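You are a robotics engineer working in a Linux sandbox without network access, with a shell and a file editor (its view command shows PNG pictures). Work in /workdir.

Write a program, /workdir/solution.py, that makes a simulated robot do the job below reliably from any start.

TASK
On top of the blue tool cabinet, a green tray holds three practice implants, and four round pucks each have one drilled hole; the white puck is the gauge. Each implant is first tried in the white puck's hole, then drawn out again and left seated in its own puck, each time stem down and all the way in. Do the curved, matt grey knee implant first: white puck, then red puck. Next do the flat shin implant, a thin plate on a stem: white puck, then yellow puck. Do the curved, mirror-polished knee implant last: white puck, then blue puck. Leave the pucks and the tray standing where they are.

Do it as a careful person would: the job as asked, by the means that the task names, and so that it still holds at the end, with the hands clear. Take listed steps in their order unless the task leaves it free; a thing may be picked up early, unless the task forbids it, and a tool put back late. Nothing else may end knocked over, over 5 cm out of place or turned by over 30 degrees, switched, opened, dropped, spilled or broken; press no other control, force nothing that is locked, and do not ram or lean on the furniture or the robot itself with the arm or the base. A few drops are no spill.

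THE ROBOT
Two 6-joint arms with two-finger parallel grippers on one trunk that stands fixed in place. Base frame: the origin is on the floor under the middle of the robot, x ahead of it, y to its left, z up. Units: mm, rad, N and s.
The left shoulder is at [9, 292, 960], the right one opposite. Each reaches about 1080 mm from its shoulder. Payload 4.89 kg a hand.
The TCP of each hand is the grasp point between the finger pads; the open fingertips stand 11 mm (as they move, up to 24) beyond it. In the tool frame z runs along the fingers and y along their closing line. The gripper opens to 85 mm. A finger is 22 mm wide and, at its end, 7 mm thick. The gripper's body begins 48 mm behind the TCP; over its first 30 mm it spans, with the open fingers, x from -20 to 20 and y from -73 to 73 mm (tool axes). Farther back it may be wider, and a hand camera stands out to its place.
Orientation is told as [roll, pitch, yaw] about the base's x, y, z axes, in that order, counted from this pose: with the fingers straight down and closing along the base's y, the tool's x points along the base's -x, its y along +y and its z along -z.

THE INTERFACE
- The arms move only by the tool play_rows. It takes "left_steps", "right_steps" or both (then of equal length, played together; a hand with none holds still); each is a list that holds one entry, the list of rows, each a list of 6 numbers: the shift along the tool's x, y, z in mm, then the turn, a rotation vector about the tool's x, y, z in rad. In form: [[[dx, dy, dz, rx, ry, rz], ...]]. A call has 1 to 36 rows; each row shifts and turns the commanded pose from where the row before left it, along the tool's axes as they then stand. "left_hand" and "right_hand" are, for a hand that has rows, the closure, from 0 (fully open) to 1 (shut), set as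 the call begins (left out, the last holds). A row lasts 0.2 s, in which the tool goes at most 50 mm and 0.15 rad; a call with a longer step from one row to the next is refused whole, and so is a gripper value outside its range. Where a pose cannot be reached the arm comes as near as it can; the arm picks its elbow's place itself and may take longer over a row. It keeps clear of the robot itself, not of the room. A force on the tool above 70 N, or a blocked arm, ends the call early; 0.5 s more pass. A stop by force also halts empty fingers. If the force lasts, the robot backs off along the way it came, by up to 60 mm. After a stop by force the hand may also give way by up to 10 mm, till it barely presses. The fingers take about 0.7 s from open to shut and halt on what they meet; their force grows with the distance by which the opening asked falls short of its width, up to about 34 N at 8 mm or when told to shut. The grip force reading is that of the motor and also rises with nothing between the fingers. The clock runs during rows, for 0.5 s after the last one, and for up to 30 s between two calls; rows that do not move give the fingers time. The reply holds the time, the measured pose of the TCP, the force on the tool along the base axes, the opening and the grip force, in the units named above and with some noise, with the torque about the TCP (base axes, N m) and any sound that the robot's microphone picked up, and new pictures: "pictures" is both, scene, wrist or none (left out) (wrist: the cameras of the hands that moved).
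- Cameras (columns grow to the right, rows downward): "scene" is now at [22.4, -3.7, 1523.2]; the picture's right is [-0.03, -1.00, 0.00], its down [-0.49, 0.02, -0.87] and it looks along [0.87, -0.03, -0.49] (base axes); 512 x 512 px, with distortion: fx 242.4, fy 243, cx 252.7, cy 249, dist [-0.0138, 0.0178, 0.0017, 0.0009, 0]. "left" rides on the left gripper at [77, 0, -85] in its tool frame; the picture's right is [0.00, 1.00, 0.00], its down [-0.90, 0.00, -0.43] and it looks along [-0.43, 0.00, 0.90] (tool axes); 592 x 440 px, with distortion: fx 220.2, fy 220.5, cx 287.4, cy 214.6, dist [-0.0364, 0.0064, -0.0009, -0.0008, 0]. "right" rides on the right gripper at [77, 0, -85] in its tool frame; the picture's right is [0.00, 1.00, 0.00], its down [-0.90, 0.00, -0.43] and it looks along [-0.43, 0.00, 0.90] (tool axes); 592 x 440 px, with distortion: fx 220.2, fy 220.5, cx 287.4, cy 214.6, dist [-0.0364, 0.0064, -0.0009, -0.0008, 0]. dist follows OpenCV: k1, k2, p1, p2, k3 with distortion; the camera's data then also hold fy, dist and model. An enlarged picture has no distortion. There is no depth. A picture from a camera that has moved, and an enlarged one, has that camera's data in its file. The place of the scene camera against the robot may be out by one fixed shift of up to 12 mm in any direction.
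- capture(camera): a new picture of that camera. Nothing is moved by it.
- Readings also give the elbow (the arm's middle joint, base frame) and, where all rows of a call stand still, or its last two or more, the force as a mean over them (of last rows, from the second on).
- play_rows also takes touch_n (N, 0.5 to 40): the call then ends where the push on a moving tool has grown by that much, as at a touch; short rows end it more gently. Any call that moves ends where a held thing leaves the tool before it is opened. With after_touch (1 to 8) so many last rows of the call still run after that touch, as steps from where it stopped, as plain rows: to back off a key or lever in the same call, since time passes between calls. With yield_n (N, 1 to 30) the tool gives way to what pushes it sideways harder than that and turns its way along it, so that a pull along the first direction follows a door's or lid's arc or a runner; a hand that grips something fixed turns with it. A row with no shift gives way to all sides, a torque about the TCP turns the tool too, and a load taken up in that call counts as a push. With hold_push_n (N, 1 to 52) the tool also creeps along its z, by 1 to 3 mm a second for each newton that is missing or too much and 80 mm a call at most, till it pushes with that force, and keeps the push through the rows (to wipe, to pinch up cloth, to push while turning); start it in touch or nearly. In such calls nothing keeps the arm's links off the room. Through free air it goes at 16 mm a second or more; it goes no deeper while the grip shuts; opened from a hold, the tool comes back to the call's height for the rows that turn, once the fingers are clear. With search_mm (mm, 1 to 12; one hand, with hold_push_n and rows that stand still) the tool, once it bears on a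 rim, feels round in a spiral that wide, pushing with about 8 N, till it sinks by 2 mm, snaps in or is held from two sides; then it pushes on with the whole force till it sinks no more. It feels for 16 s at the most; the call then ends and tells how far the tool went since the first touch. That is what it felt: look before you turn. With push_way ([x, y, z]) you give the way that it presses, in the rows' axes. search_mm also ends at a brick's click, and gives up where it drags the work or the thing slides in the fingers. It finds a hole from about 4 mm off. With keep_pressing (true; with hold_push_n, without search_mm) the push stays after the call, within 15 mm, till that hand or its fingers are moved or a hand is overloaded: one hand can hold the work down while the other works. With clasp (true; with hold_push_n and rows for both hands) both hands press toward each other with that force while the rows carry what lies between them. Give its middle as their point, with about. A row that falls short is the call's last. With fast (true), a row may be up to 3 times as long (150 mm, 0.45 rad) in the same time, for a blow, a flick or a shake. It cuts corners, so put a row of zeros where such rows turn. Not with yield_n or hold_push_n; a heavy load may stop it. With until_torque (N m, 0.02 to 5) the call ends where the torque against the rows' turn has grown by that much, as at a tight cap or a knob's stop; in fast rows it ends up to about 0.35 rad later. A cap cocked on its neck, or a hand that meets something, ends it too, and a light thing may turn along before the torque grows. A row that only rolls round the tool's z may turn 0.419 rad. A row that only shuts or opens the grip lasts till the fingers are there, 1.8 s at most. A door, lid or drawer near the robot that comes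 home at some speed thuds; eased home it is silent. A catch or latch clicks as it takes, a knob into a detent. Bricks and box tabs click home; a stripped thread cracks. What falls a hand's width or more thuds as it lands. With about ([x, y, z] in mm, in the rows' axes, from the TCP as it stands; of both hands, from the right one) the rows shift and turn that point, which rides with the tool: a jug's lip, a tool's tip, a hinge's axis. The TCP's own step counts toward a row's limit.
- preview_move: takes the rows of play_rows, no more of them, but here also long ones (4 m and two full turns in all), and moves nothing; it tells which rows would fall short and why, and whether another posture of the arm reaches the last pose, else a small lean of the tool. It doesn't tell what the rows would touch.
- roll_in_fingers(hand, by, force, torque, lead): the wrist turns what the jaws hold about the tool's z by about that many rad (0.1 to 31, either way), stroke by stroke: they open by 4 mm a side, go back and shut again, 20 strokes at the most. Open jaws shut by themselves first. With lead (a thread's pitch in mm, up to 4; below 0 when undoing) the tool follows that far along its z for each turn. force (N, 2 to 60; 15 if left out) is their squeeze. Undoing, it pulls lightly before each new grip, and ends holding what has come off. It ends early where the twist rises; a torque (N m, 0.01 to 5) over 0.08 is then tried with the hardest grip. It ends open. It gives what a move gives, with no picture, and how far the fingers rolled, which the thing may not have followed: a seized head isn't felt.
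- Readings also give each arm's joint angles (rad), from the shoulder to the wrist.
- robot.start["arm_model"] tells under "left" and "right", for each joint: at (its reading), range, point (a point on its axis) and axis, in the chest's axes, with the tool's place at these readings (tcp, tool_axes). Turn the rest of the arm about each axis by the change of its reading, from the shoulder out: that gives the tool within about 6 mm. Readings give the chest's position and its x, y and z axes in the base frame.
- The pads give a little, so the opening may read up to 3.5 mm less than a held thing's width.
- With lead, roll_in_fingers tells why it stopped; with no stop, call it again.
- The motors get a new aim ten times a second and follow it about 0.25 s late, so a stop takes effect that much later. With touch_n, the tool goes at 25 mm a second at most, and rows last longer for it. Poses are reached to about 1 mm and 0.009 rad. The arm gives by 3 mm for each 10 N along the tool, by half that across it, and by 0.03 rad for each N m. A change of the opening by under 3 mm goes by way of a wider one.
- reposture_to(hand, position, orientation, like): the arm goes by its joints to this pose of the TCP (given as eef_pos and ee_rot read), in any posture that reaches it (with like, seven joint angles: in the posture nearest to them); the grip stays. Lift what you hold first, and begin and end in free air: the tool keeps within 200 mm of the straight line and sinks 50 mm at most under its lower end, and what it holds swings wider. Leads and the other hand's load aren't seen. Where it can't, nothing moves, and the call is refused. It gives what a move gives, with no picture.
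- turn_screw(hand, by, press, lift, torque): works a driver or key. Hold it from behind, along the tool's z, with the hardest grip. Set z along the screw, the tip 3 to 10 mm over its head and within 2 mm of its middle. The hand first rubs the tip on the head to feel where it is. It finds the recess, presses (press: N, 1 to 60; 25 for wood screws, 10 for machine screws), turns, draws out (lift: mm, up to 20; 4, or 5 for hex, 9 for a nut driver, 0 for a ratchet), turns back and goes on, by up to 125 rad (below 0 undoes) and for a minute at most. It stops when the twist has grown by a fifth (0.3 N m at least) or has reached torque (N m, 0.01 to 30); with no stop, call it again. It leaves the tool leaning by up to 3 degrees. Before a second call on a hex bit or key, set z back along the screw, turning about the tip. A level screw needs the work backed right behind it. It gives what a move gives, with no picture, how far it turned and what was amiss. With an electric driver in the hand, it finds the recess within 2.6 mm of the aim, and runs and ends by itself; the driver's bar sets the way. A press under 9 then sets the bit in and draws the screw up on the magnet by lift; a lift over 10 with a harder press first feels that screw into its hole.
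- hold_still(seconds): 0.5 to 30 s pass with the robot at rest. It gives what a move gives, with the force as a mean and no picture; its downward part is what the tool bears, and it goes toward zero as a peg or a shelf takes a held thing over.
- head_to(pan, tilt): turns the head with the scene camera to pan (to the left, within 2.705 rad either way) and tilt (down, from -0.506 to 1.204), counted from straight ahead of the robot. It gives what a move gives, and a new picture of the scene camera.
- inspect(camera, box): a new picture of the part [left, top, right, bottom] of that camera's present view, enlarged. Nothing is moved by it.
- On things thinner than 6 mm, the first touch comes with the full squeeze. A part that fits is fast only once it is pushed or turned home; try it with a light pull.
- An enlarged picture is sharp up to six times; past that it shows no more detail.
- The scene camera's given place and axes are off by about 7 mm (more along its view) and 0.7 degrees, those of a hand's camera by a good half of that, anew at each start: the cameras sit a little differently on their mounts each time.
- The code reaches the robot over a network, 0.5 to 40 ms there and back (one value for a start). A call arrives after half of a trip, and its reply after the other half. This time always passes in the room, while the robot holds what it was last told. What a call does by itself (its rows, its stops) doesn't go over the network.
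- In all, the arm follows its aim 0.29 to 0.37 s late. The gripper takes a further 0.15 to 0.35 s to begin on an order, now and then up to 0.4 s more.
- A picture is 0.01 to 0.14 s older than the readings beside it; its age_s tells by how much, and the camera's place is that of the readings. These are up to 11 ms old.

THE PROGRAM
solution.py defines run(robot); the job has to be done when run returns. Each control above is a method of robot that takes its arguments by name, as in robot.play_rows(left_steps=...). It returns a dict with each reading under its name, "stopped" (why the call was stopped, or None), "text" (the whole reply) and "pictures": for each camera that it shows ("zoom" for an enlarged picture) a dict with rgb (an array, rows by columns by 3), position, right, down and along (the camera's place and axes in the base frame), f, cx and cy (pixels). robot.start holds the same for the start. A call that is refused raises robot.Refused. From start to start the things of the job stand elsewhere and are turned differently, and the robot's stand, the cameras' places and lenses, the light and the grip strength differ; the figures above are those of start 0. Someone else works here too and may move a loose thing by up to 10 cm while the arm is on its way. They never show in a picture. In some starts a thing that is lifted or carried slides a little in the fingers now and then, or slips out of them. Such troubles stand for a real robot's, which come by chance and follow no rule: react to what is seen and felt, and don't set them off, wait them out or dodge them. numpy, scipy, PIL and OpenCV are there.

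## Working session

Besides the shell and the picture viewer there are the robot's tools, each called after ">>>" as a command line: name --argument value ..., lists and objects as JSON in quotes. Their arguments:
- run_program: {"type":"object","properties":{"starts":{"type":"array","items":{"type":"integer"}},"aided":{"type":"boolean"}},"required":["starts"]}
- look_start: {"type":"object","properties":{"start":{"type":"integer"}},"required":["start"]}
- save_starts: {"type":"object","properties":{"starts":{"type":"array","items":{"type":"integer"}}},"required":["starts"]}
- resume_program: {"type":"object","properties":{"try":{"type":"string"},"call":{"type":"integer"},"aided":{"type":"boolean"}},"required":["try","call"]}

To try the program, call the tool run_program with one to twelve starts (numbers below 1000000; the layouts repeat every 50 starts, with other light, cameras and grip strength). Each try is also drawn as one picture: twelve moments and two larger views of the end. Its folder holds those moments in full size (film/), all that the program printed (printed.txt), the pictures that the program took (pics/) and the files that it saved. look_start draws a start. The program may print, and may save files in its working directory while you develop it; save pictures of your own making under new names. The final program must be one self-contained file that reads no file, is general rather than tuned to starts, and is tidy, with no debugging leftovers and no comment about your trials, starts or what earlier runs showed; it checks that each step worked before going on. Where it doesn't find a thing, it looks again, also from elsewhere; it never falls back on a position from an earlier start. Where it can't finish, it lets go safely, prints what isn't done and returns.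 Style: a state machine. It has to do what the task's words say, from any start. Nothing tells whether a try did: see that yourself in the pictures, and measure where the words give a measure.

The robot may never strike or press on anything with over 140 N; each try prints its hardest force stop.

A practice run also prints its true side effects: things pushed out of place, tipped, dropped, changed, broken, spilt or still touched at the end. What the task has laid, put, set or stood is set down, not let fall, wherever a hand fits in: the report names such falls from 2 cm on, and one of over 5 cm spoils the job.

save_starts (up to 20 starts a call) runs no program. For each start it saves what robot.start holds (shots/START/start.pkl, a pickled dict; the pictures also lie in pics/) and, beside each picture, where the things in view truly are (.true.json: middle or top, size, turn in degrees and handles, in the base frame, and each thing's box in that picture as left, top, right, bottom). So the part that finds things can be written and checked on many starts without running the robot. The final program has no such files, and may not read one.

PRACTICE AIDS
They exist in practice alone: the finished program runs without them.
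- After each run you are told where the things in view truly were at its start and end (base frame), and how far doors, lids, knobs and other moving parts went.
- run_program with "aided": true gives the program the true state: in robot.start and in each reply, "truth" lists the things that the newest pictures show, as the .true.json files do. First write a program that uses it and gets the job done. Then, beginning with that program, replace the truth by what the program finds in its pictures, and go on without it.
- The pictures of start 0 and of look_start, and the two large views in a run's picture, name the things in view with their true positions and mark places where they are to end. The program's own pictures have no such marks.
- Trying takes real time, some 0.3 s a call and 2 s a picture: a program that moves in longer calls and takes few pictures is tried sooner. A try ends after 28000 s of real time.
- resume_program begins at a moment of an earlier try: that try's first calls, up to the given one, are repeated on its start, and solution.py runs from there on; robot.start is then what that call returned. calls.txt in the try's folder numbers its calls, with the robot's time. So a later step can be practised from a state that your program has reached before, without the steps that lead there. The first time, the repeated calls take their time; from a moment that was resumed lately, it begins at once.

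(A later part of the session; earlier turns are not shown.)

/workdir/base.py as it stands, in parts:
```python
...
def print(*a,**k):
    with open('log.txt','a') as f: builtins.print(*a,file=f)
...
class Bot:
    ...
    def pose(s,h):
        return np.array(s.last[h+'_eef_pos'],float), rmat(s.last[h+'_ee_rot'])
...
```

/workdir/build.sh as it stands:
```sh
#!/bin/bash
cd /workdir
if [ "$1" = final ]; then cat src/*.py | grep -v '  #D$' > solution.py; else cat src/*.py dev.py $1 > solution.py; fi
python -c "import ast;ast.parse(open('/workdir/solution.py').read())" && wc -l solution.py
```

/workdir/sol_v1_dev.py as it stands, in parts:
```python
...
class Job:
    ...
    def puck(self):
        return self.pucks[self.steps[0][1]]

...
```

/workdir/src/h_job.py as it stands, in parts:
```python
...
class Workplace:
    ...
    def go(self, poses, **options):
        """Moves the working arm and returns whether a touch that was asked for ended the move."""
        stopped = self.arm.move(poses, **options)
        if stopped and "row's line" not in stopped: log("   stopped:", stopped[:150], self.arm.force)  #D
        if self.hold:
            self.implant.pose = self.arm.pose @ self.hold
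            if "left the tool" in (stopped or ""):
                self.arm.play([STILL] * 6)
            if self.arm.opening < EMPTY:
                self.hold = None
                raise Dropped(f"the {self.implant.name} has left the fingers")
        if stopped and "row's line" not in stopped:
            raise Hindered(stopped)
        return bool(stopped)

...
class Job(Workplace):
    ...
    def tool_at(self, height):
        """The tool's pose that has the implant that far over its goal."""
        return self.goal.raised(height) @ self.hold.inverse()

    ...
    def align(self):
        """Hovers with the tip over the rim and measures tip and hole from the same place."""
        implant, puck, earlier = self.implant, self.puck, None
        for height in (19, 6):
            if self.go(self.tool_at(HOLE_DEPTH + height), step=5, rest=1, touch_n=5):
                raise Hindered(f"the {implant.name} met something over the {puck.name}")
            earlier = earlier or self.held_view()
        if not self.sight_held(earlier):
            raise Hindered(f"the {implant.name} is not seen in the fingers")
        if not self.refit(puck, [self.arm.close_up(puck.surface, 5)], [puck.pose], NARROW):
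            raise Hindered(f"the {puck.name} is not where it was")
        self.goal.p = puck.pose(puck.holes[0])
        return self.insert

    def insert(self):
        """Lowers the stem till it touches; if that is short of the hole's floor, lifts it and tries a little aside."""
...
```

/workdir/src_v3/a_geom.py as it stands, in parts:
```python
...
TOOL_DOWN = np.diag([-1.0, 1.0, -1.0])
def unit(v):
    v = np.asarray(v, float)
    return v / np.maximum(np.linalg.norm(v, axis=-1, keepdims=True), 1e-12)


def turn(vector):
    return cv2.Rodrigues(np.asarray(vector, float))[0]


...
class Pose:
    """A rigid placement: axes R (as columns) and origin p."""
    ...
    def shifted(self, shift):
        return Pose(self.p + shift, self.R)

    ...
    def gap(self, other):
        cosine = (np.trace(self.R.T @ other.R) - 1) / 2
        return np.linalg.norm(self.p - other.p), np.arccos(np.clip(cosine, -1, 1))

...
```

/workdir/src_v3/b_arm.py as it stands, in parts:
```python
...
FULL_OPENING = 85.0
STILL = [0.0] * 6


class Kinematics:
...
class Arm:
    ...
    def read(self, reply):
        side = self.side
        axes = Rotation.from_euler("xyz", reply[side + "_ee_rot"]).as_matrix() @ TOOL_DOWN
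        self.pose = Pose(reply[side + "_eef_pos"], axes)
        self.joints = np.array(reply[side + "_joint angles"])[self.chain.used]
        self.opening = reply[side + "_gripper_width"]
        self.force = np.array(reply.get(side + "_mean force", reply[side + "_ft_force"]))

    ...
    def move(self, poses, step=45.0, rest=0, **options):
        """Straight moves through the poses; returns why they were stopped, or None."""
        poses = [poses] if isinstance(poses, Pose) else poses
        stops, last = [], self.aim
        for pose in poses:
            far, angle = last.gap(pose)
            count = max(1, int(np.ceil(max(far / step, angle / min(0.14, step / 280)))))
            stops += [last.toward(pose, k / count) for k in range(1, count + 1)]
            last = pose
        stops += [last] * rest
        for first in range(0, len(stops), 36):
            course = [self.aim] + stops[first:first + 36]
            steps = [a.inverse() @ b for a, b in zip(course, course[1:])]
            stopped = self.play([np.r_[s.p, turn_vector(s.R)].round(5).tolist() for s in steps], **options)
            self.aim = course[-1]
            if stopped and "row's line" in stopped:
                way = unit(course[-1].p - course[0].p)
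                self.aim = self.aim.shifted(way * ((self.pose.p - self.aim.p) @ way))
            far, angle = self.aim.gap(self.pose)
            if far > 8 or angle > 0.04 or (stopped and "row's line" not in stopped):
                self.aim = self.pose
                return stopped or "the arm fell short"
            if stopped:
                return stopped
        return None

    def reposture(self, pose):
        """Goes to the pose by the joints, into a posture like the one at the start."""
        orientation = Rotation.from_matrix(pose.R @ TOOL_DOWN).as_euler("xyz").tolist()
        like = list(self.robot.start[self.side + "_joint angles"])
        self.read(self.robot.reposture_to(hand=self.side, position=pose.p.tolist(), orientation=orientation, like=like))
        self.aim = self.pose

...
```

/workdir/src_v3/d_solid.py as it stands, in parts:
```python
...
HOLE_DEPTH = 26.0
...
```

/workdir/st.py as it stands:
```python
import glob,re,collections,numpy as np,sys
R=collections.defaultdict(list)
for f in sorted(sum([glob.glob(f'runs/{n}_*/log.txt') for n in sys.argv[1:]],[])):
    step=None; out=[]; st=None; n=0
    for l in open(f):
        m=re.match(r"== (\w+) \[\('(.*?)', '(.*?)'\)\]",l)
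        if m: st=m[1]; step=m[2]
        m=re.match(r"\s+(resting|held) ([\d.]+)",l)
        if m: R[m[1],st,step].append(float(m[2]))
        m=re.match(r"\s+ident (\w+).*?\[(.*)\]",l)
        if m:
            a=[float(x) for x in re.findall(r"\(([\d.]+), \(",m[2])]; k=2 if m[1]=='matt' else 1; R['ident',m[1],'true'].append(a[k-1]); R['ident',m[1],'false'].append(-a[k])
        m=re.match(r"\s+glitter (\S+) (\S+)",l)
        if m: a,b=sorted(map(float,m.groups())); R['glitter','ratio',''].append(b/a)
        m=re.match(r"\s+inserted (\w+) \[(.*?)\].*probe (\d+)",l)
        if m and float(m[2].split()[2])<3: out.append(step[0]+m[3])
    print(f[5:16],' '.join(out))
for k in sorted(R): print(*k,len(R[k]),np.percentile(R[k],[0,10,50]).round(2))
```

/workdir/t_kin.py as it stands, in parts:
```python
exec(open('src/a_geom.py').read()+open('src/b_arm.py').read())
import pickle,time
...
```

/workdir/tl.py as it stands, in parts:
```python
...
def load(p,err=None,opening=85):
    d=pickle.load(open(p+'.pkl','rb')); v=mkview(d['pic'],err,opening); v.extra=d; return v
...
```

>>> run_program --starts '[16,17,18,19]'

```text
start 16: the program ran to its end; ended at 447 s after 246 calls; force stops 0; side effects: none; picture: runs/015_start16/film.png
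truly, at the start (base frame, mm): matt knee implant middle [528.0, -241.0, 1007.0], turned 90.0 degrees; white puck socket top [584.0, 138.0, 980.0], turned 8.0 degrees; red puck socket top [783.0, -213.0, 980.0], turned -142.0 degrees; flat shin implant middle [614.0, -156.0, 994.0], turned 90.0 degrees; yellow puck socket top [775.0, -23.0, 980.0], turned -150.0 degrees; polished knee implant middle [528.0, -71.0, 1007.0], turned 90.0 degrees; blue puck socket top [729.0, 161.0, 980.0], turned -24.0 degrees; socket tray middle [570.0, -156.0, 977.0], turned 90.0 degrees; carrier puck middle [783.0, -213.0, 983.0], turned -142.0 degrees; carrier puck middle [584.0, 138.0, 983.0], turned 8.0 degrees; top tool cabinet drawer middle [560.0, -50.0, 863.0], slid to 0.0 (shut 0.0, open 375.0); carrier puck middle [775.0, -23.0, 983.0], turned -150.0 degrees
truly, at the end (base frame, mm): matt knee implant middle [783.0, -214.0, 1019.0], turned 110.0 degrees; white puck socket top [583.0, 138.0, 980.0], turned 8.0 degrees; red puck socket top [783.0, -213.0, 980.0], turned -142.0 degrees; flat shin implant middle [774.0, -21.0, 1006.0], turned 140.0 degrees; yellow puck socket top [775.0, -23.0, 980.0], turned -150.0 degrees; polished knee implant middle [730.0, 161.0, 1019.0], turned 70.0 degrees; blue puck socket top [729.0, 161.0, 980.0], turned -24.0 degrees
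truly, parts that move: top tool cabinet drawer slides from 0 (shut) to 375 (open) mm: 0 at the start, 0 to 0 on the way, 0 at the end; second tool cabinet drawer slides from 0 (shut) to 375 (open) mm: 0 at the start, 0 to 0 on the way, 0 at the end; third tool cabinet drawer slides from 0 (shut) to 375 (open) mm: 0 at the start, 0 to 0 on the way, 0 at the end; socket switch turns from -7 (shut) to 7 (open) degrees: -7 at the start, -7 to -7 on the way, -7 at the end; second socket switch turns from -7 (shut) to 7 (open) degrees: 7 at the start, 7 to 7 on the way, 7 at the end
The matt knee is seated in the white puck.
approach: the matt knee is not where it was
The matt knee is seated in the red puck.
The shin is seated in the white puck.
approach: the shin is not where it was
The shin is seated in the yellow puck.
The polished knee is seated in the white puck.
approach: the polished knee is not where it was
The polished knee is seated in the blue puck.

start 17: the program ran to its end; ended at 760 s after 345 calls; force stops 0; side effects: none; picture: runs/015_start17/film.png
truly, at the start (base frame, mm): matt knee implant middle [539.0, -235.0, 1007.0], turned 90.0 degrees; white puck socket top [599.0, 133.0, 980.0], turned -34.0 degrees; red puck socket top [795.0, -202.0, 980.0], turned 40.0 degrees; flat shin implant middle [625.0, -150.0, 994.0], turned 90.0 degrees; yellow puck socket top [786.0, -38.0, 980.0], turned 96.0 degrees; polished knee implant middle [539.0, -65.0, 1007.0], turned 90.0 degrees; blue puck socket top [729.0, 251.0, 980.0], turned 92.0 degrees; socket tray middle [581.0, -150.0, 977.0], turned 90.0 degrees; carrier puck middle [599.0, 133.0, 983.0], turned -34.0 degrees; carrier puck middle [795.0, -202.0, 983.0],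 turned 40.0 degrees
truly, at the end (base frame, mm): matt knee implant middle [797.0, -201.0, 1019.0], turned 120.0 degrees; white puck socket top [597.0, 133.0, 980.0], turned -34.0 degrees; red puck socket top [795.0, -202.0, 980.0], turned 40.0 degrees; flat shin implant middle [787.0, -40.0, 1006.0], turned 42.0 degrees; yellow puck socket top [786.0, -38.0, 980.0], turned 96.0 degrees; polished knee implant middle [729.0, 251.0, 1019.0], turned 89.0 degrees; blue puck socket top [729.0, 251.0, 980.0], turned 92.0 degrees; big spanner middle [480.0, -590.0, 885.0], turned -178.0 degrees
truly, parts that move: top tool cabinet drawer slides from 0 (shut) to 375 (open) mm: 0 at the start, 0 to 0 on the way, 0 at the end; second tool cabinet drawer slides from 0 (shut) to 375 (open) mm: 0 at the start, 0 to 0 on the way, 0 at the end; third tool cabinet drawer slides from 0 (shut) to 375 (open) mm: 0 at the start, 0 to 0 on the way, 0 at the end; socket switch turns from -7 (shut) to 7 (open) degrees: -7 at the start, -7 to -7 on the way, -7 at the end; second socket switch turns from -7 (shut) to 7 (open) degrees: 7 at the start, 7 to 7 on the way, 7 at the end
The matt knee is seated in the white puck.
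approach: the matt knee is not where it was
The matt knee is seated in the red puck.
approach: the shin is not where it was
carry: the shin has left the fingers
lift: the shin has left the fingers
The shin is seated in the white puck.
The shin is seated in the yellow puck.
approach: the polished knee is not where it was
The polished knee is seated in the white puck.
approach: the arm fell short
The polished knee is seated in the blue puck.

start 18: the program ran to its end; ended at 480 s after 270 calls; force stops 0; side effects: none; picture: runs/015_start18/film.png
truly, at the start (base frame, mm): matt knee implant middle [555.0, -235.0, 1007.0], turned 90.0 degrees; white puck socket top [548.0, 102.0, 980.0], turned -16.0 degrees; red puck socket top [805.0, -182.0, 980.0], turned -136.0 degrees; flat shin implant middle [641.0, -150.0, 994.0], turned 90.0 degrees; yellow puck socket top [798.0, -33.0, 980.0], turned -26.0 degrees; polished knee implant middle [555.0, -65.0, 1007.0], turned 90.0 degrees; blue puck socket top [762.0, 217.0, 980.0], turned -90.0 degrees; socket tray middle [597.0, -150.0, 977.0], turned 90.0 degrees; carrier puck middle [548.0, 102.0, 983.0], turned -16.0 degrees
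truly, at the end (base frame, mm): matt knee implant middle [808.0, -181.0, 1019.0], turned 120.0 degrees; white puck socket top [548.0, 102.0, 980.0], turned -16.0 degrees; red puck socket top [806.0, -182.0, 980.0], turned -137.0 degrees; flat shin implant middle [798.0, -33.0, 1006.0], turned 41.0 degrees; yellow puck socket top [798.0, -33.0, 980.0], turned -26.0 degrees; polished knee implant middle [764.0, 217.0, 1019.0], turned 90.0 degrees; blue puck socket top [762.0, 217.0, 980.0], turned -90.0 degrees; big spanner middle [480.0, -590.0, 885.0], turned -178.0 degrees
truly, parts that move: top tool cabinet drawer slides from 0 (shut) to 375 (open) mm: 0 at the start, 0 to 0 on the way, 0 at the end; second tool cabinet drawer slides from 0 (shut) to 375 (open) mm: 0 at the start, 0 to 0 on the way, 0 at the end; third tool cabinet drawer slides from 0 (shut) to 375 (open) mm: 0 at the start, 0 to 0 on the way, 0 at the end; second socket switch turns from -7 (shut) to 7 (open) degrees: 7 at the start, 7 to 7 on the way, 7 at the end
The matt knee is seated in the white puck.
The matt knee is seated in the red puck.
The shin is seated in the white puck.
approach: the shin is not where it was
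The shin is seated in the yellow puck.
approach: the polished knee is not where it was
The polished knee is seated in the white puck.
The polished knee is seated in the blue puck.

start 19: the program ran to its end; ended at 549 s after 285 calls; force stops 0; side effects: none; picture: runs/015_start19/film.png
truly, at the start (base frame, mm): matt knee implant middle [628.0, -279.0, 1007.0], turned 90.0 degrees; white puck socket top [684.0, 108.0, 980.0], turned -115.0 degrees; red puck socket top [858.0, -238.0, 980.0], turned 98.0 degrees; flat shin implant middle [714.0, -194.0, 994.0], turned 90.0 degrees; yellow puck socket top [860.0, -14.0, 980.0], turned 90.0 degrees; polished knee implant middle [628.0, -109.0, 1007.0], turned 90.0 degrees; blue puck socket top [782.0, 278.0, 980.0], turned 49.0 degrees; carrier puck middle [684.0, 108.0, 983.0], turned -115.0 degrees
truly, at the end (base frame, mm): matt knee implant middle [858.0, -237.0, 1019.0], turned 120.0 degrees; white puck socket top [682.0, 105.0, 980.0], turned -115.0 degrees; red puck socket top [858.0, -238.0, 980.0], turned 98.0 degrees; flat shin implant middle [860.0, -15.0, 1006.0], turned 30.0 degrees; yellow puck socket top [859.0, -14.0, 980.0], turned 90.0 degrees; polished knee implant middle [783.0, 278.0, 1019.0], turned 90.0 degrees; blue puck socket top [783.0, 278.0, 980.0], turned 49.0 degrees
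truly, parts that move: top tool cabinet drawer slides from 0 (shut) to 375 (open) mm: 0 at the start, 0 to 0 on the way, 0 at the end; second tool cabinet drawer slides from 0 (shut) to 375 (open) mm: 0 at the start, 0 to 0 on the way, 0 at the end; third tool cabinet drawer slides from 0 (shut) to 375 (open) mm: 0 at the start, 0 to 0 on the way, 0 at the end; socket switch turns from -7 (shut) to 7 (open) degrees: -7 at the start, -7 to -7 on the way, -7 at the end; second socket switch turns from -7 (shut) to 7 (open) degrees: 7 at the start, 7 to 7 on the way, 7 at the end
The matt knee is seated in the white puck.
The matt knee is seated in the red puck.
approach: the shin is not where it was
lift: the shin has left the fingers
The shin is seated in the white puck.
The shin is seated in the yellow puck.
approach: the polished knee is not where it was
lift: the polished knee has left the fingers
The polished knee is seated in the white puck.
approach: the polished knee is not where it was
The polished knee is seated in the blue puck.
```

```bash
cd /workdir; python st.py 015; grep -h "inserted\|round it" runs/015_start*/log.txt | cut -c1-170; grep -h -A3 "TEST SHIFT" runs/015_start*/log.txt | cut -c1-150 | head -100
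```

```text
015_start16 m0 m0 s0 s0 p0 p0
015_start17 m0 m1 s0 s0 p1 p0
015_start18 m0 m6 s0 s0 p0 p0
015_start19 m0 m1 s0 s1 p1 p1
glitter ratio  4 [6.28 6.37 6.8 ]
held align matt knee 10 [0.74 0.74 0.8 ]
held align polished knee 8 [0.74 0.74 0.8 ]
held align shin 8 [0.72 0.72 0.76]
held carry matt knee 8 [0.74 0.75 0.8 ]
held carry polished knee 8 [0.7  0.71 0.76]
held carry shin 8 [0.71 0.72 0.76]
held lay_down shin 2 [0.66 0.68 0.76]
held lift matt knee 8 [0.78 0.79 0.8 ]
held lift polished knee 8 [0.78 0.79 0.84]
held lift shin 11 [0.54 0.71 0.74]
ident matt false 4 [-0.27 -0.27 -0.26]
ident matt true 4 [0.53 0.53 0.55]
ident shin false 4 [-0.28 -0.28 -0.27]
ident shin true 4 [0.74 0.74 0.74]
resting approach matt knee 10 [0.14 0.15 0.73]
resting approach polished knee 14 [0.06 0.15 0.74]
resting approach shin 17 [0.04 0.15 0.65]
resting release matt knee 8 [0.76 0.78 0.82]
resting release polished knee 8 [0.76 0.77 0.78]
resting release shin 8 [0.62 0.63 0.72]
   inserted True [ 0.57 -0.57 -0.  ] [ 0.9 -0.6 -2.2] [-0.003 -0.005 -0.002] aside [0. 0.] sight [1.03 0.58] probe 0
   puck round it 0.89
   inserted True [-0.07 -0.89  0.32] [-0.7  0.5 -2.9] [-0.001  0.    -0.003] aside [0. 0.] sight [1.09 0.4 ] probe 0
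   puck round it 0.84
   inserted True [ 0.89 -0.44 -0.36] [ 0.2 -1.1  0.6] [-0.01  -0.006  0.002] aside [0. 0.] sight [ 0.98 -1.13] probe 0
   puck round it 0.88
   inserted True [-0.91  0.07 -0.41] [ 0.   0.  -0.4] [-0.011  0.001  0.005] aside [0. 0.] sight [ 1.22 -1.02] probe 0
   puck round it 0.88
   inserted True [-0.65 -0.42  0.05] [-0.1 -0.8 -2.8] [-0.012 -0.007  0.   ] aside [0. 0.] sight [ 1.07 -0.38] probe 0
   puck round it 0.9
   inserted True [ 1.54 -0.62  0.32] [ 0.1  0.2 -2.4] [-0.002 -0.     0.01 ] aside [0. 0.] sight [ 1.05 -0.36] probe 0
   puck round it 0.86
   inserted True [0.12 0.57 0.12] [ 0.  -0.2 -2.1] [ 0.004 -0.005  0.001] aside [0. 0.] sight [1.   0.63] probe 0
   puck round it 0.89
   inserted True [-0.14 -0.79 25.82] [ 0.4  0.6 -2.2] [ 0.002 -0.     0.003] aside [0. 0.] sight [0.78 0.5 ] probe 0
   inserted True [ 0.42  0.04 -0.09] [-0.5  0.2 -0.8] [ 0.002 -0.001  0.001] aside [0.25 0.5 ] sight [0.99 0.63] probe 1
   puck round it 0.85
   inserted True [-1.05  0.36  0.01] [ 0.3 -0.5  0.9] [-0.005 -0.008  0.006] aside [0. 0.] sight [ 3.04 -0.54] probe 0
   puck round it 0.89
   inserted True [ 0.17 -0.22 -0.35] [ 0.7 -0.1  0.5] [-0.002 -0.006  0.001] aside [0. 0.] sight [1.11 1.04] probe 0
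   puck round it 0.88
   inserted True [-0.58 -0.04 25.92] [-0.3  0.5 -2.4] [ 0.001 -0.011  0.006] aside [0. 0.] sight [0.78 0.48] probe 0
   inserted True [0.62 0.56 0.12] [-0.5  0.  -1.8] [ 0.001 -0.011  0.006] aside [0.75 0.  ] sight [0.98 0.6 ] probe 1
   puck round it 0.89
   inserted True [0.81 0.65 0.1 ] [-0.1  0.5 -1.7] [-0.002 -0.007  0.006] aside [0. 0.] sight [ 1.12 -0.01] probe 0
   puck round it 0.85
   inserted True [0.37 0.24 0.1 ] [-0.4 -0.7 -2. ] [ 0.    -0.01   0.004] aside [0. 0.] sight [0.82 0.47] probe 0
   puck round it 0.9
   inserted True [-0.87 -0.51 25.71] [-0.7 -0.1 -2.2] [ 0.003 -0.001 -0.001] aside [0. 0.] sight [0.8  0.46] probe 0
   inserted True [ 0.03 -0.21 25.91] [ 0.   0.8 -1.5] [ 0.003 -0.001 -0.001] aside [0.5  0.25] sight [0.79 0.46] probe 1
   inserted True [-0.03  0.07 25.63] [ 0.8  0.9 -3. ] [ 0.037 -0.059 -0.002] aside [0. 0.] sight [0.82 0.48] probe 2
   inserted True [ 0.97  0.37 25.83] [-0.8  0.4 -2.3] [ 0.037 -0.059 -0.002] aside [ 0.75 -0.5 ] sight [0.81 0.47] probe 3
   inserted True [-0.49 -0.86  9.52] [ 0.   0.2 -3.5] [ 0.037 -0.058 -0.002] aside [-0.25 -1.  ] sight [0.97 0.57] probe 4
   inserted True [ 2.14 -0.32 25.95] [-0.2  0.  -1.3] [ 0.03  -0.056 -0.002] aside [1.75 0.25] sight [0.72 0.42] probe 5
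   inserted True [0.8  0.14 0.25] [-0.2 -0.2 -2. ] [ 0.031 -0.055 -0.002] aside [0.75 0.5 ] sight [0.92 0.53] probe 6
   puck round it 0.85
   inserted True [ 0.13 -0.63 -0.14] [ 0.1 -0.4  0.3] [-0.001 -0.006  0.008] aside [0. 0.] sight [0.77 1.45] probe 0
   puck round it 0.86
   inserted True [-0.38  1.12 -0.3 ] [-0.1 -0.6  1.4] [-0.002 -0.007 -0.002] aside [0. 0.] sight [1.27 1.08] probe 0
   puck round it 0.87
   inserted True [ 0.41  0.14 -0.35] [-1.2  0.5 -1.7] [-0.    -0.011  0.014] aside [0. 0.] sight [1.11 0.65] probe 0
   puck round it 0.88
   inserted True [ 0.22  0.34 -0.13] [-0.3  0.6 -2.8] [ 0.003 -0.001 -0.007] aside [0. 0.] sight [ 0.67 -0.01] probe 0
   puck round it 0.87
   inserted True [-0.44 -1.74  0.63] [ 0.7  0.  -3. ] [ 0.005 -0.008 -0.003] aside [0. 0.] sight [1.03 0.62] probe 0
   puck round it 0.88
   inserted True [-0.68 -0.45 26.28] [-0.1 -0.5 -2.1] [ 0.004 -0.005 -0.007] aside [0. 0.] sight [0.8  0.47] probe 0
   inserted True [0.1  0.89 0.27] [ 1.3 -0.8 -2.1] [ 0.003 -0.009 -0.006] aside [0.25 0.25] sight [1.02 0.58] probe 1
   puck round it 0.85
   inserted True [ 0.18 -0.25 -0.2 ] [-0.2  0.1  0.6] [-0.002 -0.001  0.006] aside [0. 0.] sight [0.89 1.18] probe 0
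   puck round it 0.89
   inserted True [ 0.19 -1.   25.77] [-0.8 -0.7  0.5] [-0.002  0.006 -0.003] aside [0. 0.] sight [1.31 0.8 ] probe 0
   inserted True [-0.29  0.46 -0.21] [-0.6  0.6  1.2] [-0.001  0.004 -0.003] aside [0.25 0.5 ] sight [1.9  1.13] probe 1
   puck round it 0.88
   inserted True [-0.91  0.25 26.34] [-1.  -0.6 -2.9] [ 0.006 -0.019 -0.002] aside [0. 0.] sight [0.78 0.45] probe 0
   inserted True [0.99 0.25 0.44] [ 0.1  0.  -2.8] [ 0.006 -0.019 -0.002] aside [ 0.25 -0.25] sight [0.97 0.57] probe 1
   puck round it 0.88
   inserted True [-0.17  0.07 25.78] [ 0.4  0.5 -3.9] [-0.002  0.002  0.01 ] aside [0. 0.] sight [0.88 0.04] probe 0
   inserted True [ 1.29  0.12 -0.23] [ 0.2  0.7 -1.6] [-0.003 -0.006 -0.001] aside [ 0.75 -0.25] sight [1.14 0.04] probe 1
   puck round it 0.85
   TEST SHIFT white puck [48. -3.  0.]
   refit white puck [628.06 133.56 960.33] 0.08 <38>
   refit white puck [584.3  138.   960.52] 0.85 <39>
   refit white puck [584.44 138.19 960.34] 0.86 <40>
--
   TEST SHIFT white puck [-19. -56.   0.]
   resting 0.15 [563.82  80.55 979.64] moved [-2.06 -0.19 -0.39] [-0.005 -0.033 -0.021] <46>
!! approach the matt knee is not where it was   [call 65 t 138 cpu 49]
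== search [('matt knee', 'red')] right   [call 65 t 138 cpu 49]
--
   TEST SHIFT red puck [-14. -93.   0.]
   refit red puck [ 775.04 -304.23  960.35] 0.05 <57>
   refit red puck [ 783.56 -213.35  960.4 ] 0.78 <58>
   refit red puck [ 783.85 -213.02  960.34] 0.84 <59>
--
   TEST SHIFT white puck [26. 50.  0.]
   resting 0.06 [611.09 185.87 980.23] moved [-0.42 -1.2   0.1 ] [ 0.017 -0.001 -0.039] <72>
!! approach the shin is not where it was   [call 136 t 266 cpu 79]
== search [('shin', 'yellow')] left   [call 136 t 266 cpu 79]
--
   TEST SHIFT yellow puck [33. 79.  0.]
   refit yellow puck [820.54  57.54 960.36] 0.08 <85>
   refit yellow puck [775.39 -22.19 960.4 ] 0.84 <86>
   refit yellow puck [775.93 -22.26 960.11] 0.85 <87>
--
   TEST SHIFT white puck [ 32. -57.   0.]
   refit white puck [621.21  80.82 960.37] 0.04 <95>
   refit white puck [583.9  137.96 960.15] 0.86 <96>
   refit white puck [584.24 138.07 959.95] 0.86 <97>
--
   TEST SHIFT white puck [-12.  78.   0.]
   resting 0.17 [570.56 213.46 979.47] moved [-0.23 -2.14  0.29] [ 0.027 -0.006  0.145] <103>
!! approach the polished knee is not where it was   [call 209 t 379 cpu 110]
== search [('polished knee', 'blue')] left   [call 209 t 379 cpu 110]
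--
   TEST SHIFT white puck [ 27. -25.   0.]
   resting 0.14 [625.6  107.66 979.7 ] moved [-0.21 -0.25 -0.  ] [0.008 0.002 0.103] <40>
!! approach the matt knee is not where it was   [call 60 t 125 cpu 43]
== search [('matt knee', 'red')] right   [call 60 t 125 cpu 43]
--
   TEST SHIFT tray [  8. -34.   0.]
   resting 0.21 [ 632.57 -180.98  968.24] moved [-0.6  -0.65  1.28] [-0.051 -0.029  0.216] <59>
!! approach the shin is not where it was   [call 105 t 223 cpu 69]
== search [('shin', 'white')] left   [call 105 t 223 cpu 69]
--
   TEST SHIFT tray [17. 44.  0.]
   resting 0.24 [549.89 -26.83 966.79] moved [-0.35 -0.83 -0.1 ] [ 0.02  -0.003 -0.081] <132>
!! approach the polished knee is not where it was   [call 256 t 592 cpu 175]
== search [('polished knee', 'white')] left   [call 256 t 592 cpu 175]
--
   TEST SHIFT white puck [-10. -54.   0.]
   refit white puck [581.21  81.47 959.59] 0.05 <145>
   refit white puck [596.51 132.78 960.02] 0.77 <146>
   refit white puck [596.86 133.31 959.56] 0.82 <147>
--
   TEST SHIFT white puck [40. 78.  0.]
   refit white puck [591.91 186.72 960.6 ] 0.04 <36>
   refit white puck [548.59 101.49 960.76] 0.79 <37>
   refit white puck [548.61 101.53 960.71] 0.76 <38>
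--
   TEST SHIFT white puck [33.  8.  0.]
   resting 0.04 [581.27 107.95 979.8 ] moved [ 0.38 -1.3  -0.24] [ 0.023 -0.    -0.051] <62>
!! approach the shin is not where it was   [call 160 t 263 cpu 57]
== search [('shin', 'yellow')] right   [call 160 t 263 cpu 57]
--
   TEST SHIFT tray [ 25. -32.   0.]
   resting 0.14 [ 564.07 -106.76  967.47] moved [0.92 0.88 0.54] [-0.025  0.006  0.134] <85>
!! approach the polished knee is not where it was   [call 203 t 355 cpu 86]
== search [('polished knee', 'white')] right   [call 203 t 355 cpu 86]
--
   TEST SHIFT blue puck [34. 44.  0.]
   refit blue puck [794.1  259.55 960.6 ] 0.03 <104>
   refit blue puck [762.89 217.08 959.68] 0.85 <105>
   refit blue puck [763.08 217.2  959.62] 0.85 <106>
--
   TEST SHIFT red puck [-29.  12.   0.]
   refit red puck [ 830.08 -222.4   960.68] 0.09 <43>
   refit red puck [ 857.25 -238.55  960.53] 0.77 <44>
   refit red puck [ 857.46 -238.24  960.46] 0.84 <45>
--
   TEST SHIFT tray [-9. 66.  0.]
   resting 0.21 [ 702.27 -139.72  967.48] moved [-0.23 -1.67 -1.18] [-0.05   0.011 -0.258] <51>
!! approach the shin is not where it was   [call 92 t 168 cpu 54]
== search [('shin', 'white')] right   [call 92 t 168 cpu 54]
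--
   TEST SHIFT tray [35. -4.  0.]
   resting 0.35 [ 662.58 -108.62  967.51] moved [-1.63  1.42 -0.84] [-0.014 -0.009  0.047] <88>
!! approach the polished knee is not where it was   [call 181 t 336 cpu 107]
== search [('polished knee', 'white')] right   [call 181 t 336 cpu 107]
--
   TEST SHIFT white puck [ 63. -30.   0.]
   refit white puck [744.51  90.51 960.66] 0.05 <108>
   refit white puck [681.38 104.89 960.64] 0.83 <109>
   refit white puck [681.54 105.16 960.55] 0.86 <110>
--
   TEST SHIFT white puck [ 53. -36.   0.]
   resting 0.06 [735.86  68.74 980.08] moved [ 0.12 -0.02 -0.01] [ 0.002  0.002 -0.069] <116>
!! approach the polished knee is not where it was   [call 243 t 473 cpu 156]
== search [('polished knee', 'blue')] left   [call 243 t 473 cpu 156]
```

```bash
cd /workdir; grep -B14 -A12 'fell short' runs/015_start17/log.txt | cut -c1-220
```

```text
   steer [-0.62  0.44  0.38]
   inserted True [-0.58 -0.04 25.92] [-0.3  0.5 -2.4] [ 0.001 -0.011  0.006] aside [0. 0.] sight [0.78 0.48] probe 0
== insert [('polished knee', 'white')] right   [call 294 t 666 cpu 198]
   steer [ 0.73  0.84 -1.92]
   steer [-0.77 -0.16  0.08]
   steer [ 0.13 -0.26 -1.22]
   steer [-0.07 -0.36 -0.22]
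   inserted True [0.62 0.56 0.12] [-0.5  0.  -1.8] [ 0.001 -0.011  0.006] aside [0.75 0.  ] sight [0.98 0.6 ] probe 1
   puck round it 0.89
== release [('polished knee', 'white')] right   [call 300 t 675 cpu 198]
   resting 0.76 [596.79 134.03 978.62] moved [ 0.06  0.53 -0.86] [-0.011  0.017 -0.002] <152>
== plan [('polished knee', 'white')] right   [call 303 t 678 cpu 198]
   plan left direct [ 0.6  0.  71.3] [ 0.43  0.   -0.9 ] 60 84 0.0 way [ 0.36  0.21 -0.91]
== approach [('polished knee', 'blue')] left   [call 304 t 685 cpu 200]
   stopped: the arm fell short [ 0.75 -0.73  0.17]
!! approach the arm fell short   [call 306 t 690 cpu 200]
== search [('polished knee', 'blue')] left   [call 306 t 690 cpu 200]
   refit white puck [596.88 134.16 960.02] 0.66 <153>
   refit yellow puck [786.65 -37.27 959.76] 0.78 <154>
   refit blue puck [729.23 252.65 959.61] 0.73 <155>
   over <156>
   metal [637.    105.    989.605] 0.30151388
   refit white puck [597.28 133.9  960.09] 0.65 <157> <158> <159>
   examine [ 610.     126.    1028.605] [0.72, 0.72] middle [ 597.1  134.7 1018.6] axis [0.02 0.   1.  ] y [-0.51  0.86  0.  ] <160> <161> <162>
== plan [('polished knee', 'blue')] left   [call 315 t 706 cpu 214]
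   plan left direct [ 0.6  0.  71.3] [ 0.43  0.   -0.9 ] 60 84 0.0 way [ 0.36  0.22 -0.91]
== approach [('polished knee', 'blue')] left   [call 315 t 706 cpu 216]
   resting 0.76 [596.96 134.79 979.14] moved [ 0.54  0.29 -0.59] [-0.006  0.002 -0.001] <163>
```

```bash
cd /workdir; cat rd.py; python rd.py runs/015_start17 300 308 | cut -c1-600
```

```text
import sys,pickle,numpy as np
np.set_printoptions(precision=2,suppress=True,linewidth=200)
st,rec=pickle.load(open(sys.argv[1]+'/rec.pkl','rb'))
for i in range(int(sys.argv[2]),min(len(rec),int(sys.argv[3]))):
    n,k,r=rec[i]
    if isinstance(r,str): print(i,n,'REFUSED',r); continue
    print(i,n,{a:(len(b[0]) if 'steps' in a else b) for a,b in k.items()},r.get('time'),(r.get('stopped') or '')[:90])
    for s in ('left','right'):
        if s+'_steps' in k or k.get('hand')==s: print('    ',s,np.array(r[s+'_eef_pos']),np.array(r[s+'_ee_rot']),np.array(r[s+'_joint angles']),r[s+'_gripper_width'])
    if len(sys.argv)>4 and n=='play_rows': print(r['text'][:int(sys.argv[4])])
300 play_rows {'right_steps': 1, 'right_hand': 0.10588235294117643} 676.4 
     right [ 597.7  135.1 1050.2] [ 0.   -0.43  0.52] [0.64 0.48 0.   1.37 2.28 1.62 0.11] 76.5
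301 play_rows {'right_steps': 6} 678.3 
     right [ 576.5  123.6 1104.9] [ 0.   -0.43  0.52] [0.65 0.39 0.   1.35 2.17 1.62 0.12] 76.5
302 inspect {'camera': 'right', 'box': [216, 141, 366, 253]} None 
303 play_rows {'right_steps': 18} 685.0 
     right [ 333.3 -466.4 1284.6] [ 0.   -0.01  0.  ] [-0.68 -0.49  0.    1.55  1.06  1.56 -0.68] 76.5
304 play_rows {'left_steps': 1, 'left_hand': 0.0117647058823529} 686.0 
     left [ 330.5  471.6 1282.3] [-0.  0. -0.] [-0.7  -0.5   0.    1.56  1.06  1.57 -0.7 ] 85.4
305 play_rows {'left_steps': 14} 689.5 
     left [ 576.7  122.4 1095.8] [-0.01 -0.43  0.52] [0.43 0.13 0.   1.67 2.07 1.92 0.91] 85.4
306 play_rows {'left_steps': 1, 'left_hand': 0.0} 690.5 
     left [ 576.6  122.5 1095.9] [-0.01 -0.43  0.52] [0.43 0.13 0.   1.67 2.07 1.92 0.91] 85.4
307 play_rows {'left_steps': 12} 693.6 
     left [ 574.6  146.2 1223.5] [-0.    0.2  -0.48] [ 0.27  0.35  0.    0.91  1.06  1.61 -0.2 ] 85.4
```

```bash
cd /workdir; cat > gaps.py <<'E'
import sys,pickle,numpy as np
src=open('/workdir/src/a_geom.py').read(); exec(src)
np.set_printoptions(precision=1,suppress=True,linewidth=200)
st,rec=pickle.load(open(sys.argv[1]+'/rec.pkl','rb'))
def P(r,s): return Pose(r[s+'_eef_pos'],Rotation.from_euler('xyz',r[s+'_ee_rot']).as_matrix()@TOOL_DOWN)
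aim={s:P(st,s) for s in('left','right')}
for i,(n,k,r) in enumerate(rec):
    if n!='play_rows' or isinstance(r,str): continue
    s='left' if 'left_steps' in k else 'right'; a0=aim[s]
    for row in k[s+'_steps'][0]: aim[s]=aim[s]@Pose(row[:3],turn(row[3:]))
    p=P(r,s); stop=r['stopped'] or ''
    if "row's line" in stop:
        way=unit(aim[s].p-a0.p); aim[s]=aim[s].shifted(way*((p.p-aim[s].p)@way))
    far,ang=aim[s].gap(p)
    if s==sys.argv[2]: print(i,len(k[s+'_steps'][0]),'T' if 'touch_n' in k else ' ',k.get(s+'_hand','-'),p.p,p.p-aim[s].p,round(ang,3),stop[:60])
    if far>8 or ang>.04 or (stop and "row's line" not in stop): aim[s]=p
E
python gaps.py runs/015_start17 left | cut -c1-130 | awk 'NR>10' | head -130
```

```text
70 14   - [ 330.8  468.7 1290.1] [ 0.8 -1.3  0.5] 0.004 
102 1   0.21176470588235297 [ 330.8  468.7 1290.2] [ 0.8 -1.3  0.6] 0.005 
103 19   - [ 631.5 -152.4 1074.8] [ 0.  -0.6 -1.6] 0.006 
105 1   0.0 [ 631.6 -152.2 1074.9] [ 0.1 -0.4 -1.5] 0.006 
106 20   - [ 328.5  465.2 1289.9] [-1.5 -4.8  0.3] 0.005 
116 1   0.21176470588235297 [ 328.6  465.1 1290. ] [-1.4 -4.9  0.4] 0.005 
117 19   - [ 626.4 -122.9 1074.4] [ 2.4 -1.6 -2.4] 0.004 
119 17 T - [ 626.2 -146.8 1022.2] [ 1.3  0.3 -0.8] 0.004 
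120 2   - [ 625.3 -147.6 1022.4] [ 1.5 -0.2 -1.2] 0.004 
121 1   1.0 [ 625.3 -147.5 1022.5] [ 1.5 -0.1 -1.1] 0.004 
122 6   - [ 625.8 -147.2 1060. ] [ 2.   0.2 -1.6] 0.004 
124 15   - [ 617.6  -66.4 1126.5] [  21.  -201.2   29.5] 0.486 stopped in row 8 (left hand): the held thing left the tool; 
125 6   - [ 617.6  -68.1 1126.9] [ 0.  -1.7  0.4] 0.003 
126 1   0.0 [ 617.6  -68.1 1126.8] [ 0.  -1.7  0.3] 0.003 
127 18   - [ 331.2  469.4 1286.5] [ 1.2 -0.6 -3.1] 0.008 
137 1   0.0 [ 331.   469.7 1286.6] [ 1.  -0.3 -3. ] 0.008 
138 18   - [ 618.8  -91.9 1061.2] [-1.4 -1.1  2.7] 0.006 
140 18 T - [ 632.1  -94.  1000. ] [ 1.  -3.5  0.6] 0.006 
141 2   - [ 631.1  -90.  1000. ] [ 0.8 -2.4  1.1] 0.006 
142 1   1.0 [ 631.   -90.  1000.3] [ 0.7 -2.4  1.4] 0.007 
143 6   - [ 630.5  -89.  1038.4] [ 0.2 -1.4  1.5] 0.007 
145 17   - [ 550.7  250.9 1054.5] [ 2.8 -1.9  0.5] 0.011 
147 26 T - [551.4 251.1 992.2] [ 3.5 -1.7 -0. ] 0.011 stopped in row 23 (left hand): the force on the tool changed
148 1   0.0 [551.4 251.1 992.2] [ 3.5 -1.7 -0. ] 0.011 
149 6   - [ 563.3  239.  1050.1] [ 4.  -1.9  0.2] 0.011 
150 1   0.0 [ 563.2  239.  1050. ] [ 3.9 -1.9  0.1] 0.011 
151 7   - [ 543.6  245.1 1224.9] [ 1.6 -1.4  4.1] 0.012 
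153 6   - [ 584.6  229.7 1113.9] [ 3.  -3.3  1.4] 0.012 
155 8   - [ 515.3  262.5 1100.7] [ 2.6 -0.6  0.9] 0.01 
157 11   - [ 527.1  205.5 1103. ] [ 2.9 -1.5  0.2] 0.01 
159 1   0.0 [ 527.1  205.6 1103. ] [ 2.9 -1.4  0.2] 0.01 
160 15   - [ 553.4  266.1 1042.9] [ 2.5 -1.6 -0.4] 0.011 
162 16 T - [557.3 252.9 985.3] [ 4.5 -2.5  0.7] 0.011 
163 2   - [553.1 256.  985.4] [ 4.2 -1.5  1.3] 0.011 
164 1   1.0 [553.1 256.1 985.6] [ 4.2 -1.4  1.5] 0.011 
165 6   - [ 552.1  257.1 1023.5] [ 3.2 -0.4  1.4] 0.009 stopped in row 6 (left hand): the held thing left the tool; 
166 6   - [ 552.3  257.1 1023.4] [ 0.2  0.  -0.1] 0.0 
167 1   0.0 [ 552.3  257.2 1023. ] [ 0.2  0.1 -0.5] 0.0 
168 8   - [ 541.5  249.4 1219.6] [-0.6  1.  -1.2] 0.004 
170 6   - [ 567.8  218.9 1109.2] [ 1.4  1.7 -3.3] 0.003 
172 9   - [ 517.4  269.4 1100.4] [ 1.8 -0.3  0.6] 0.005 
174 15   - [ 508.4  194.1 1101.4] [ 0.4  0.7 -1.4] 0.004 
176 12   - [ 329.5  471.7 1289.4] [-0.5  1.7 -0.2] 0.004 
192 14   - [ 647.3  132.2 1204.6] [-0.5  0.3  1.5] 0.006 
194 6   - [ 707.7  106.3 1115.3] [-1.6  0.2  2.2] 0.006 
196 12   - [ 725.3  151.5 1103.4] [-0.5  0.3  0.6] 0.001 
198 19   - [ 672.2   70.9 1109. ] [-1.2  0.4  0.2] 0.005 
200 1   0.0 [ 672.2   71.  1109. ] [-1.2  0.5  0.2] 0.005 
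201 14   - [ 703.2  135.7 1044.3] [-1.5 -1.8  0.3] 0.008 
203 17 T - [720.2 115.1 990.7] [-0.2  0.8 -0.1] 0.008 
204 1   1.0 [720.2 115.2 990.8] [-0.2  0.9 -0. ] 0.008 
205 6   - [ 719.4  115.  1029.8] [-1.   0.7  1. ] 0.008 
207 24   - [ 594.   136.9 1098.5] [-0.6  1.7 -0.6] 0.006 
210 5 T - [ 592.6  135.2 1081.5] [-0.4  1.2 -0.8] 0.008 
212 4 T - [ 592.5  134.3 1068.5] [-0.5  0.3 -0.8] 0.008 
215 2   - [ 592.   134.4 1067.3] [-1.1  0.4 -0.5] 0.008 
216 2   - [ 593.1  133.4 1068.2] [-0.4 -0.6  0.9] 0.008 
217 2   - [ 593.3  134.3 1067.2] [ 0.2 -0.3  0.9] 0.008 
218 2   - [ 592.3  135.2 1065.9] [-0.4  0.6 -0.1] 0.008 
219 2   - [ 592.3  134.4 1066.6] [-0.6  0.3  0.1] 0.008 
220 20 T - [ 591.4  134.7 1037.7] [-1.5  0.6  0. ] 0.009 stopped in row 20 (left hand): the force on the tool changed
223 1   0.0 [ 591.4  134.7 1037.7] [-1.5  0.6  0. ] 0.008 
224 6   - [ 551.1  142.  1081.1] [-1.6  0.9 -0.7] 0.008 
226 13   - [ 330.6  473.4 1286.3] [ 0.6  3.4 -3.3] 0.006 
253 1   0.0117647058823529 [ 330.6  473.4 1286.2] [ 0.6  3.4 -3.4] 0.006 
254 16   - [ 526.4  -23.7 1088.6] [ 0.4  3.6 -3.9] 0.005 
256 1   0.0 [ 526.5  -23.5 1088.7] [ 0.5  3.8 -3.8] 0.005 
257 11   - [ 532.5   -5.8 1218. ] [ 0.3  3.2 -2.8] 0.007 
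259 15   - [ 330.1  472.  1282.2] [ 0.1  2.  -7.5] 0.006 
304 1   0.0117647058823529 [ 330.5  471.6 1282.3] [ 0.5  1.6 -7.4] 0.005 
305 14   - [ 576.7  122.4 1095.8] [-0.1 -0.2 -8.7] 0.009 
306 1   0.0 [ 576.6  122.5 1095.9] [-0.1  0.1  0.1] 0.0 
307 12   - [ 574.6  146.2 1223.5] [-0.8  0.   2.7] 0.008 
309 7   - [ 654.5   96.4 1114.6] [-0.8  1.4  2.1] 0.006 
311 12   - [ 601.4  203.1 1146.8] [0.8 0.9 5. ] 0.004 
313 19   - [ 562.8   83.3 1143.7] [-0.7  1.1  1.9] 0.005 
315 1   0.0117647058823529 [ 562.8   83.4 1143.7] [-0.7  1.2  1.9] 0.005 
316 5   - [ 576.6  122.8 1108.8] [0.1 0.7 3.3] 0.004 
318 17 T - [ 597.9  135.6 1053.5] [-0.8 -0.2  3. ] 0.003 
319 2   - [ 597.7  135.9 1051.1] [-1.8 -0.2  3.2] 0.003 
320 2   - [ 598.7  137.1 1050.8] [-1.6  1.1  3.4] 0.003 
321 2   - [ 598.9  136.3 1050.9] [-1.4  1.2  3.8] 0.003 
322 1   1.0 [ 599.4  136.1 1051.1] [-0.9  1.   4. ] 0.004 
323 6   - [ 599.8  135.8 1088.5] [-0.5  0.7  3.4] 0.004 
325 9   - [ 730.8  252.  1116.4] [-0.9 -0.5  3.6] 0.002 
328 5 T - [ 730.3  251.2 1099.6] [-1.4  0.5  3. ] 0.001 
330 4 T - [ 730.7  252.3 1086.2] [-1.   1.6  2.6] 0.001 
333 2   - [ 731.2  250.4 1081.8] [-0.9  1.   2.8] 0.001 
334 2   - [ 730.5  250.3 1080.8] [-1.6  0.6  2.5] 0.001 
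335 2   - [ 730.5  250.4 1080.7] [-2.   0.4  2.4] 0.001 
336 2   - [ 730.8  250.4 1080.8] [-2.1  0.2  2.5] 0.001 
337 2   - [ 731.2  251.7 1081.1] [-1.9  1.3  2.8] 0.001 
338 21 T - [ 732.1  251.4 1051.9] [-1.  1.  0.] 0.003 stopped in row 21 (left hand): the force on the tool changed
341 1   0.10588235294117643 [ 732.   250.5 1051.8] [-1.1  0.1 -0.1] 0.002 
342 6   - [ 708.3  250.8 1106. ] [-0.8  0.  -0.9] 0.002 
344 14   - [ 329.9  469.8 1290.6] [-0.1 -0.2  1. ] 0.006 
```

```bash
cd /workdir; python - <<'E'
p='src/b_arm.py'; s=open(p).read()
old=s[s.index('            far, angle = self.aim.gap(self.pose)\n            if far > 8'):s.index('    def reposture')]
new='''            far, angle = self.aim.gap(self.pose)
            if not stopped and (far > 15 or angle > 0.06):
                stopped = "the arm fell short"
            if stopped:
                break
        if far > 3.5 or angle > 0.025 or (stopped and TOUCHED not in stopped):
            self.aim = self.pose
        return stopped

'''
s=s.replace(old,new).replace('''if stopped and "row's line" in stopped:''','''if stopped and TOUCHED in stopped:''')
s=s.replace('STILL = [0.0] * 6\n','STILL = [0.0] * 6\nTOUCHED = "row\'s line"\n')
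open(p,'w').write(s)
p='src/h_job.py'; s=open(p).read()
s=s.replace('''"row's line" not in stopped''','TOUCHED not in stopped')
s=s.replace('''        self.goal.p = puck.pose(puck.holes[0])
        return self.insert
''','''        self.goal.p = puck.pose(puck.holes[0])
        self.go(self.tool_at(HOLE_DEPTH + 4), step=5, rest=1, touch_n=5)
        return self.insert
''')
open(p,'w').write(s)
E
sed -n '/def move/,/def reposture/p' src/b_arm.py; python - <<'E'
import pickle,glob,collections,re
C=collections.Counter()
for f in glob.glob('/workdir/runs/01[345]_*/rec.pkl'):
    for n,k,r in pickle.load(open(f,'rb'))[1]:
        if isinstance(r,str): C['REF '+r[:150]]+=1
        elif r.get('stopped'): C[re.sub(r'[-\d.]+','#',r['stopped'])[:330]]+=1
for k,v in C.most_common(): print(v,k)
E
```

```text
    def move(self, poses, step=45.0, rest=0, **options):
        """Straight moves through the poses; returns why they were stopped, or None."""
        poses = [poses] if isinstance(poses, Pose) else poses
        stops, last = [], self.aim
        for pose in poses:
            far, angle = last.gap(pose)
            count = max(1, int(np.ceil(max(far / step, angle / min(0.14, step / 280)))))
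            stops += [last.toward(pose, k / count) for k in range(1, count + 1)]
            last = pose
        stops += [last] * rest
        for first in range(0, len(stops), 36):
            course = [self.aim] + stops[first:first + 36]
            steps = [a.inverse() @ b for a, b in zip(course, course[1:])]
            stopped = self.play([np.r_[s.p, turn_vector(s.R)].round(5).tolist() for s in steps], **options)
            self.aim = course[-1]
            if stopped and TOUCHED in stopped:
                way = unit(course[-1].p - course[0].p)
                self.aim = self.aim.shifted(way * ((self.pose.p - self.aim.p) @ way))
            far, angle = self.aim.gap(self.pose)
            if not stopped and (far > 15 or angle > 0.06):
                stopped = "the arm fell short"
            if stopped:
                break
        if far > 3.5 or angle > 0.025 or (stopped and TOUCHED not in stopped):
            self.aim = self.pose
        return stopped

    def reposture(self, pose):
93 stopped in row # (right hand): the force on the tool changed by as much as was asked; the commanded pose now lies on the row's line, as far along as the tool got
48 stopped in row # (left hand): the force on the tool changed by as much as was asked; the commanded pose now lies on the row's line, as far along as the tool got
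7 stopped in row # (right hand): the held thing left the tool; the commanded pose is now the measured one
5 stopped in row # (left hand): the held thing left the tool; the commanded pose is now the measured one
```

```bash
cd /workdir; ./build.sh
```

```text
1670 solution.py
```

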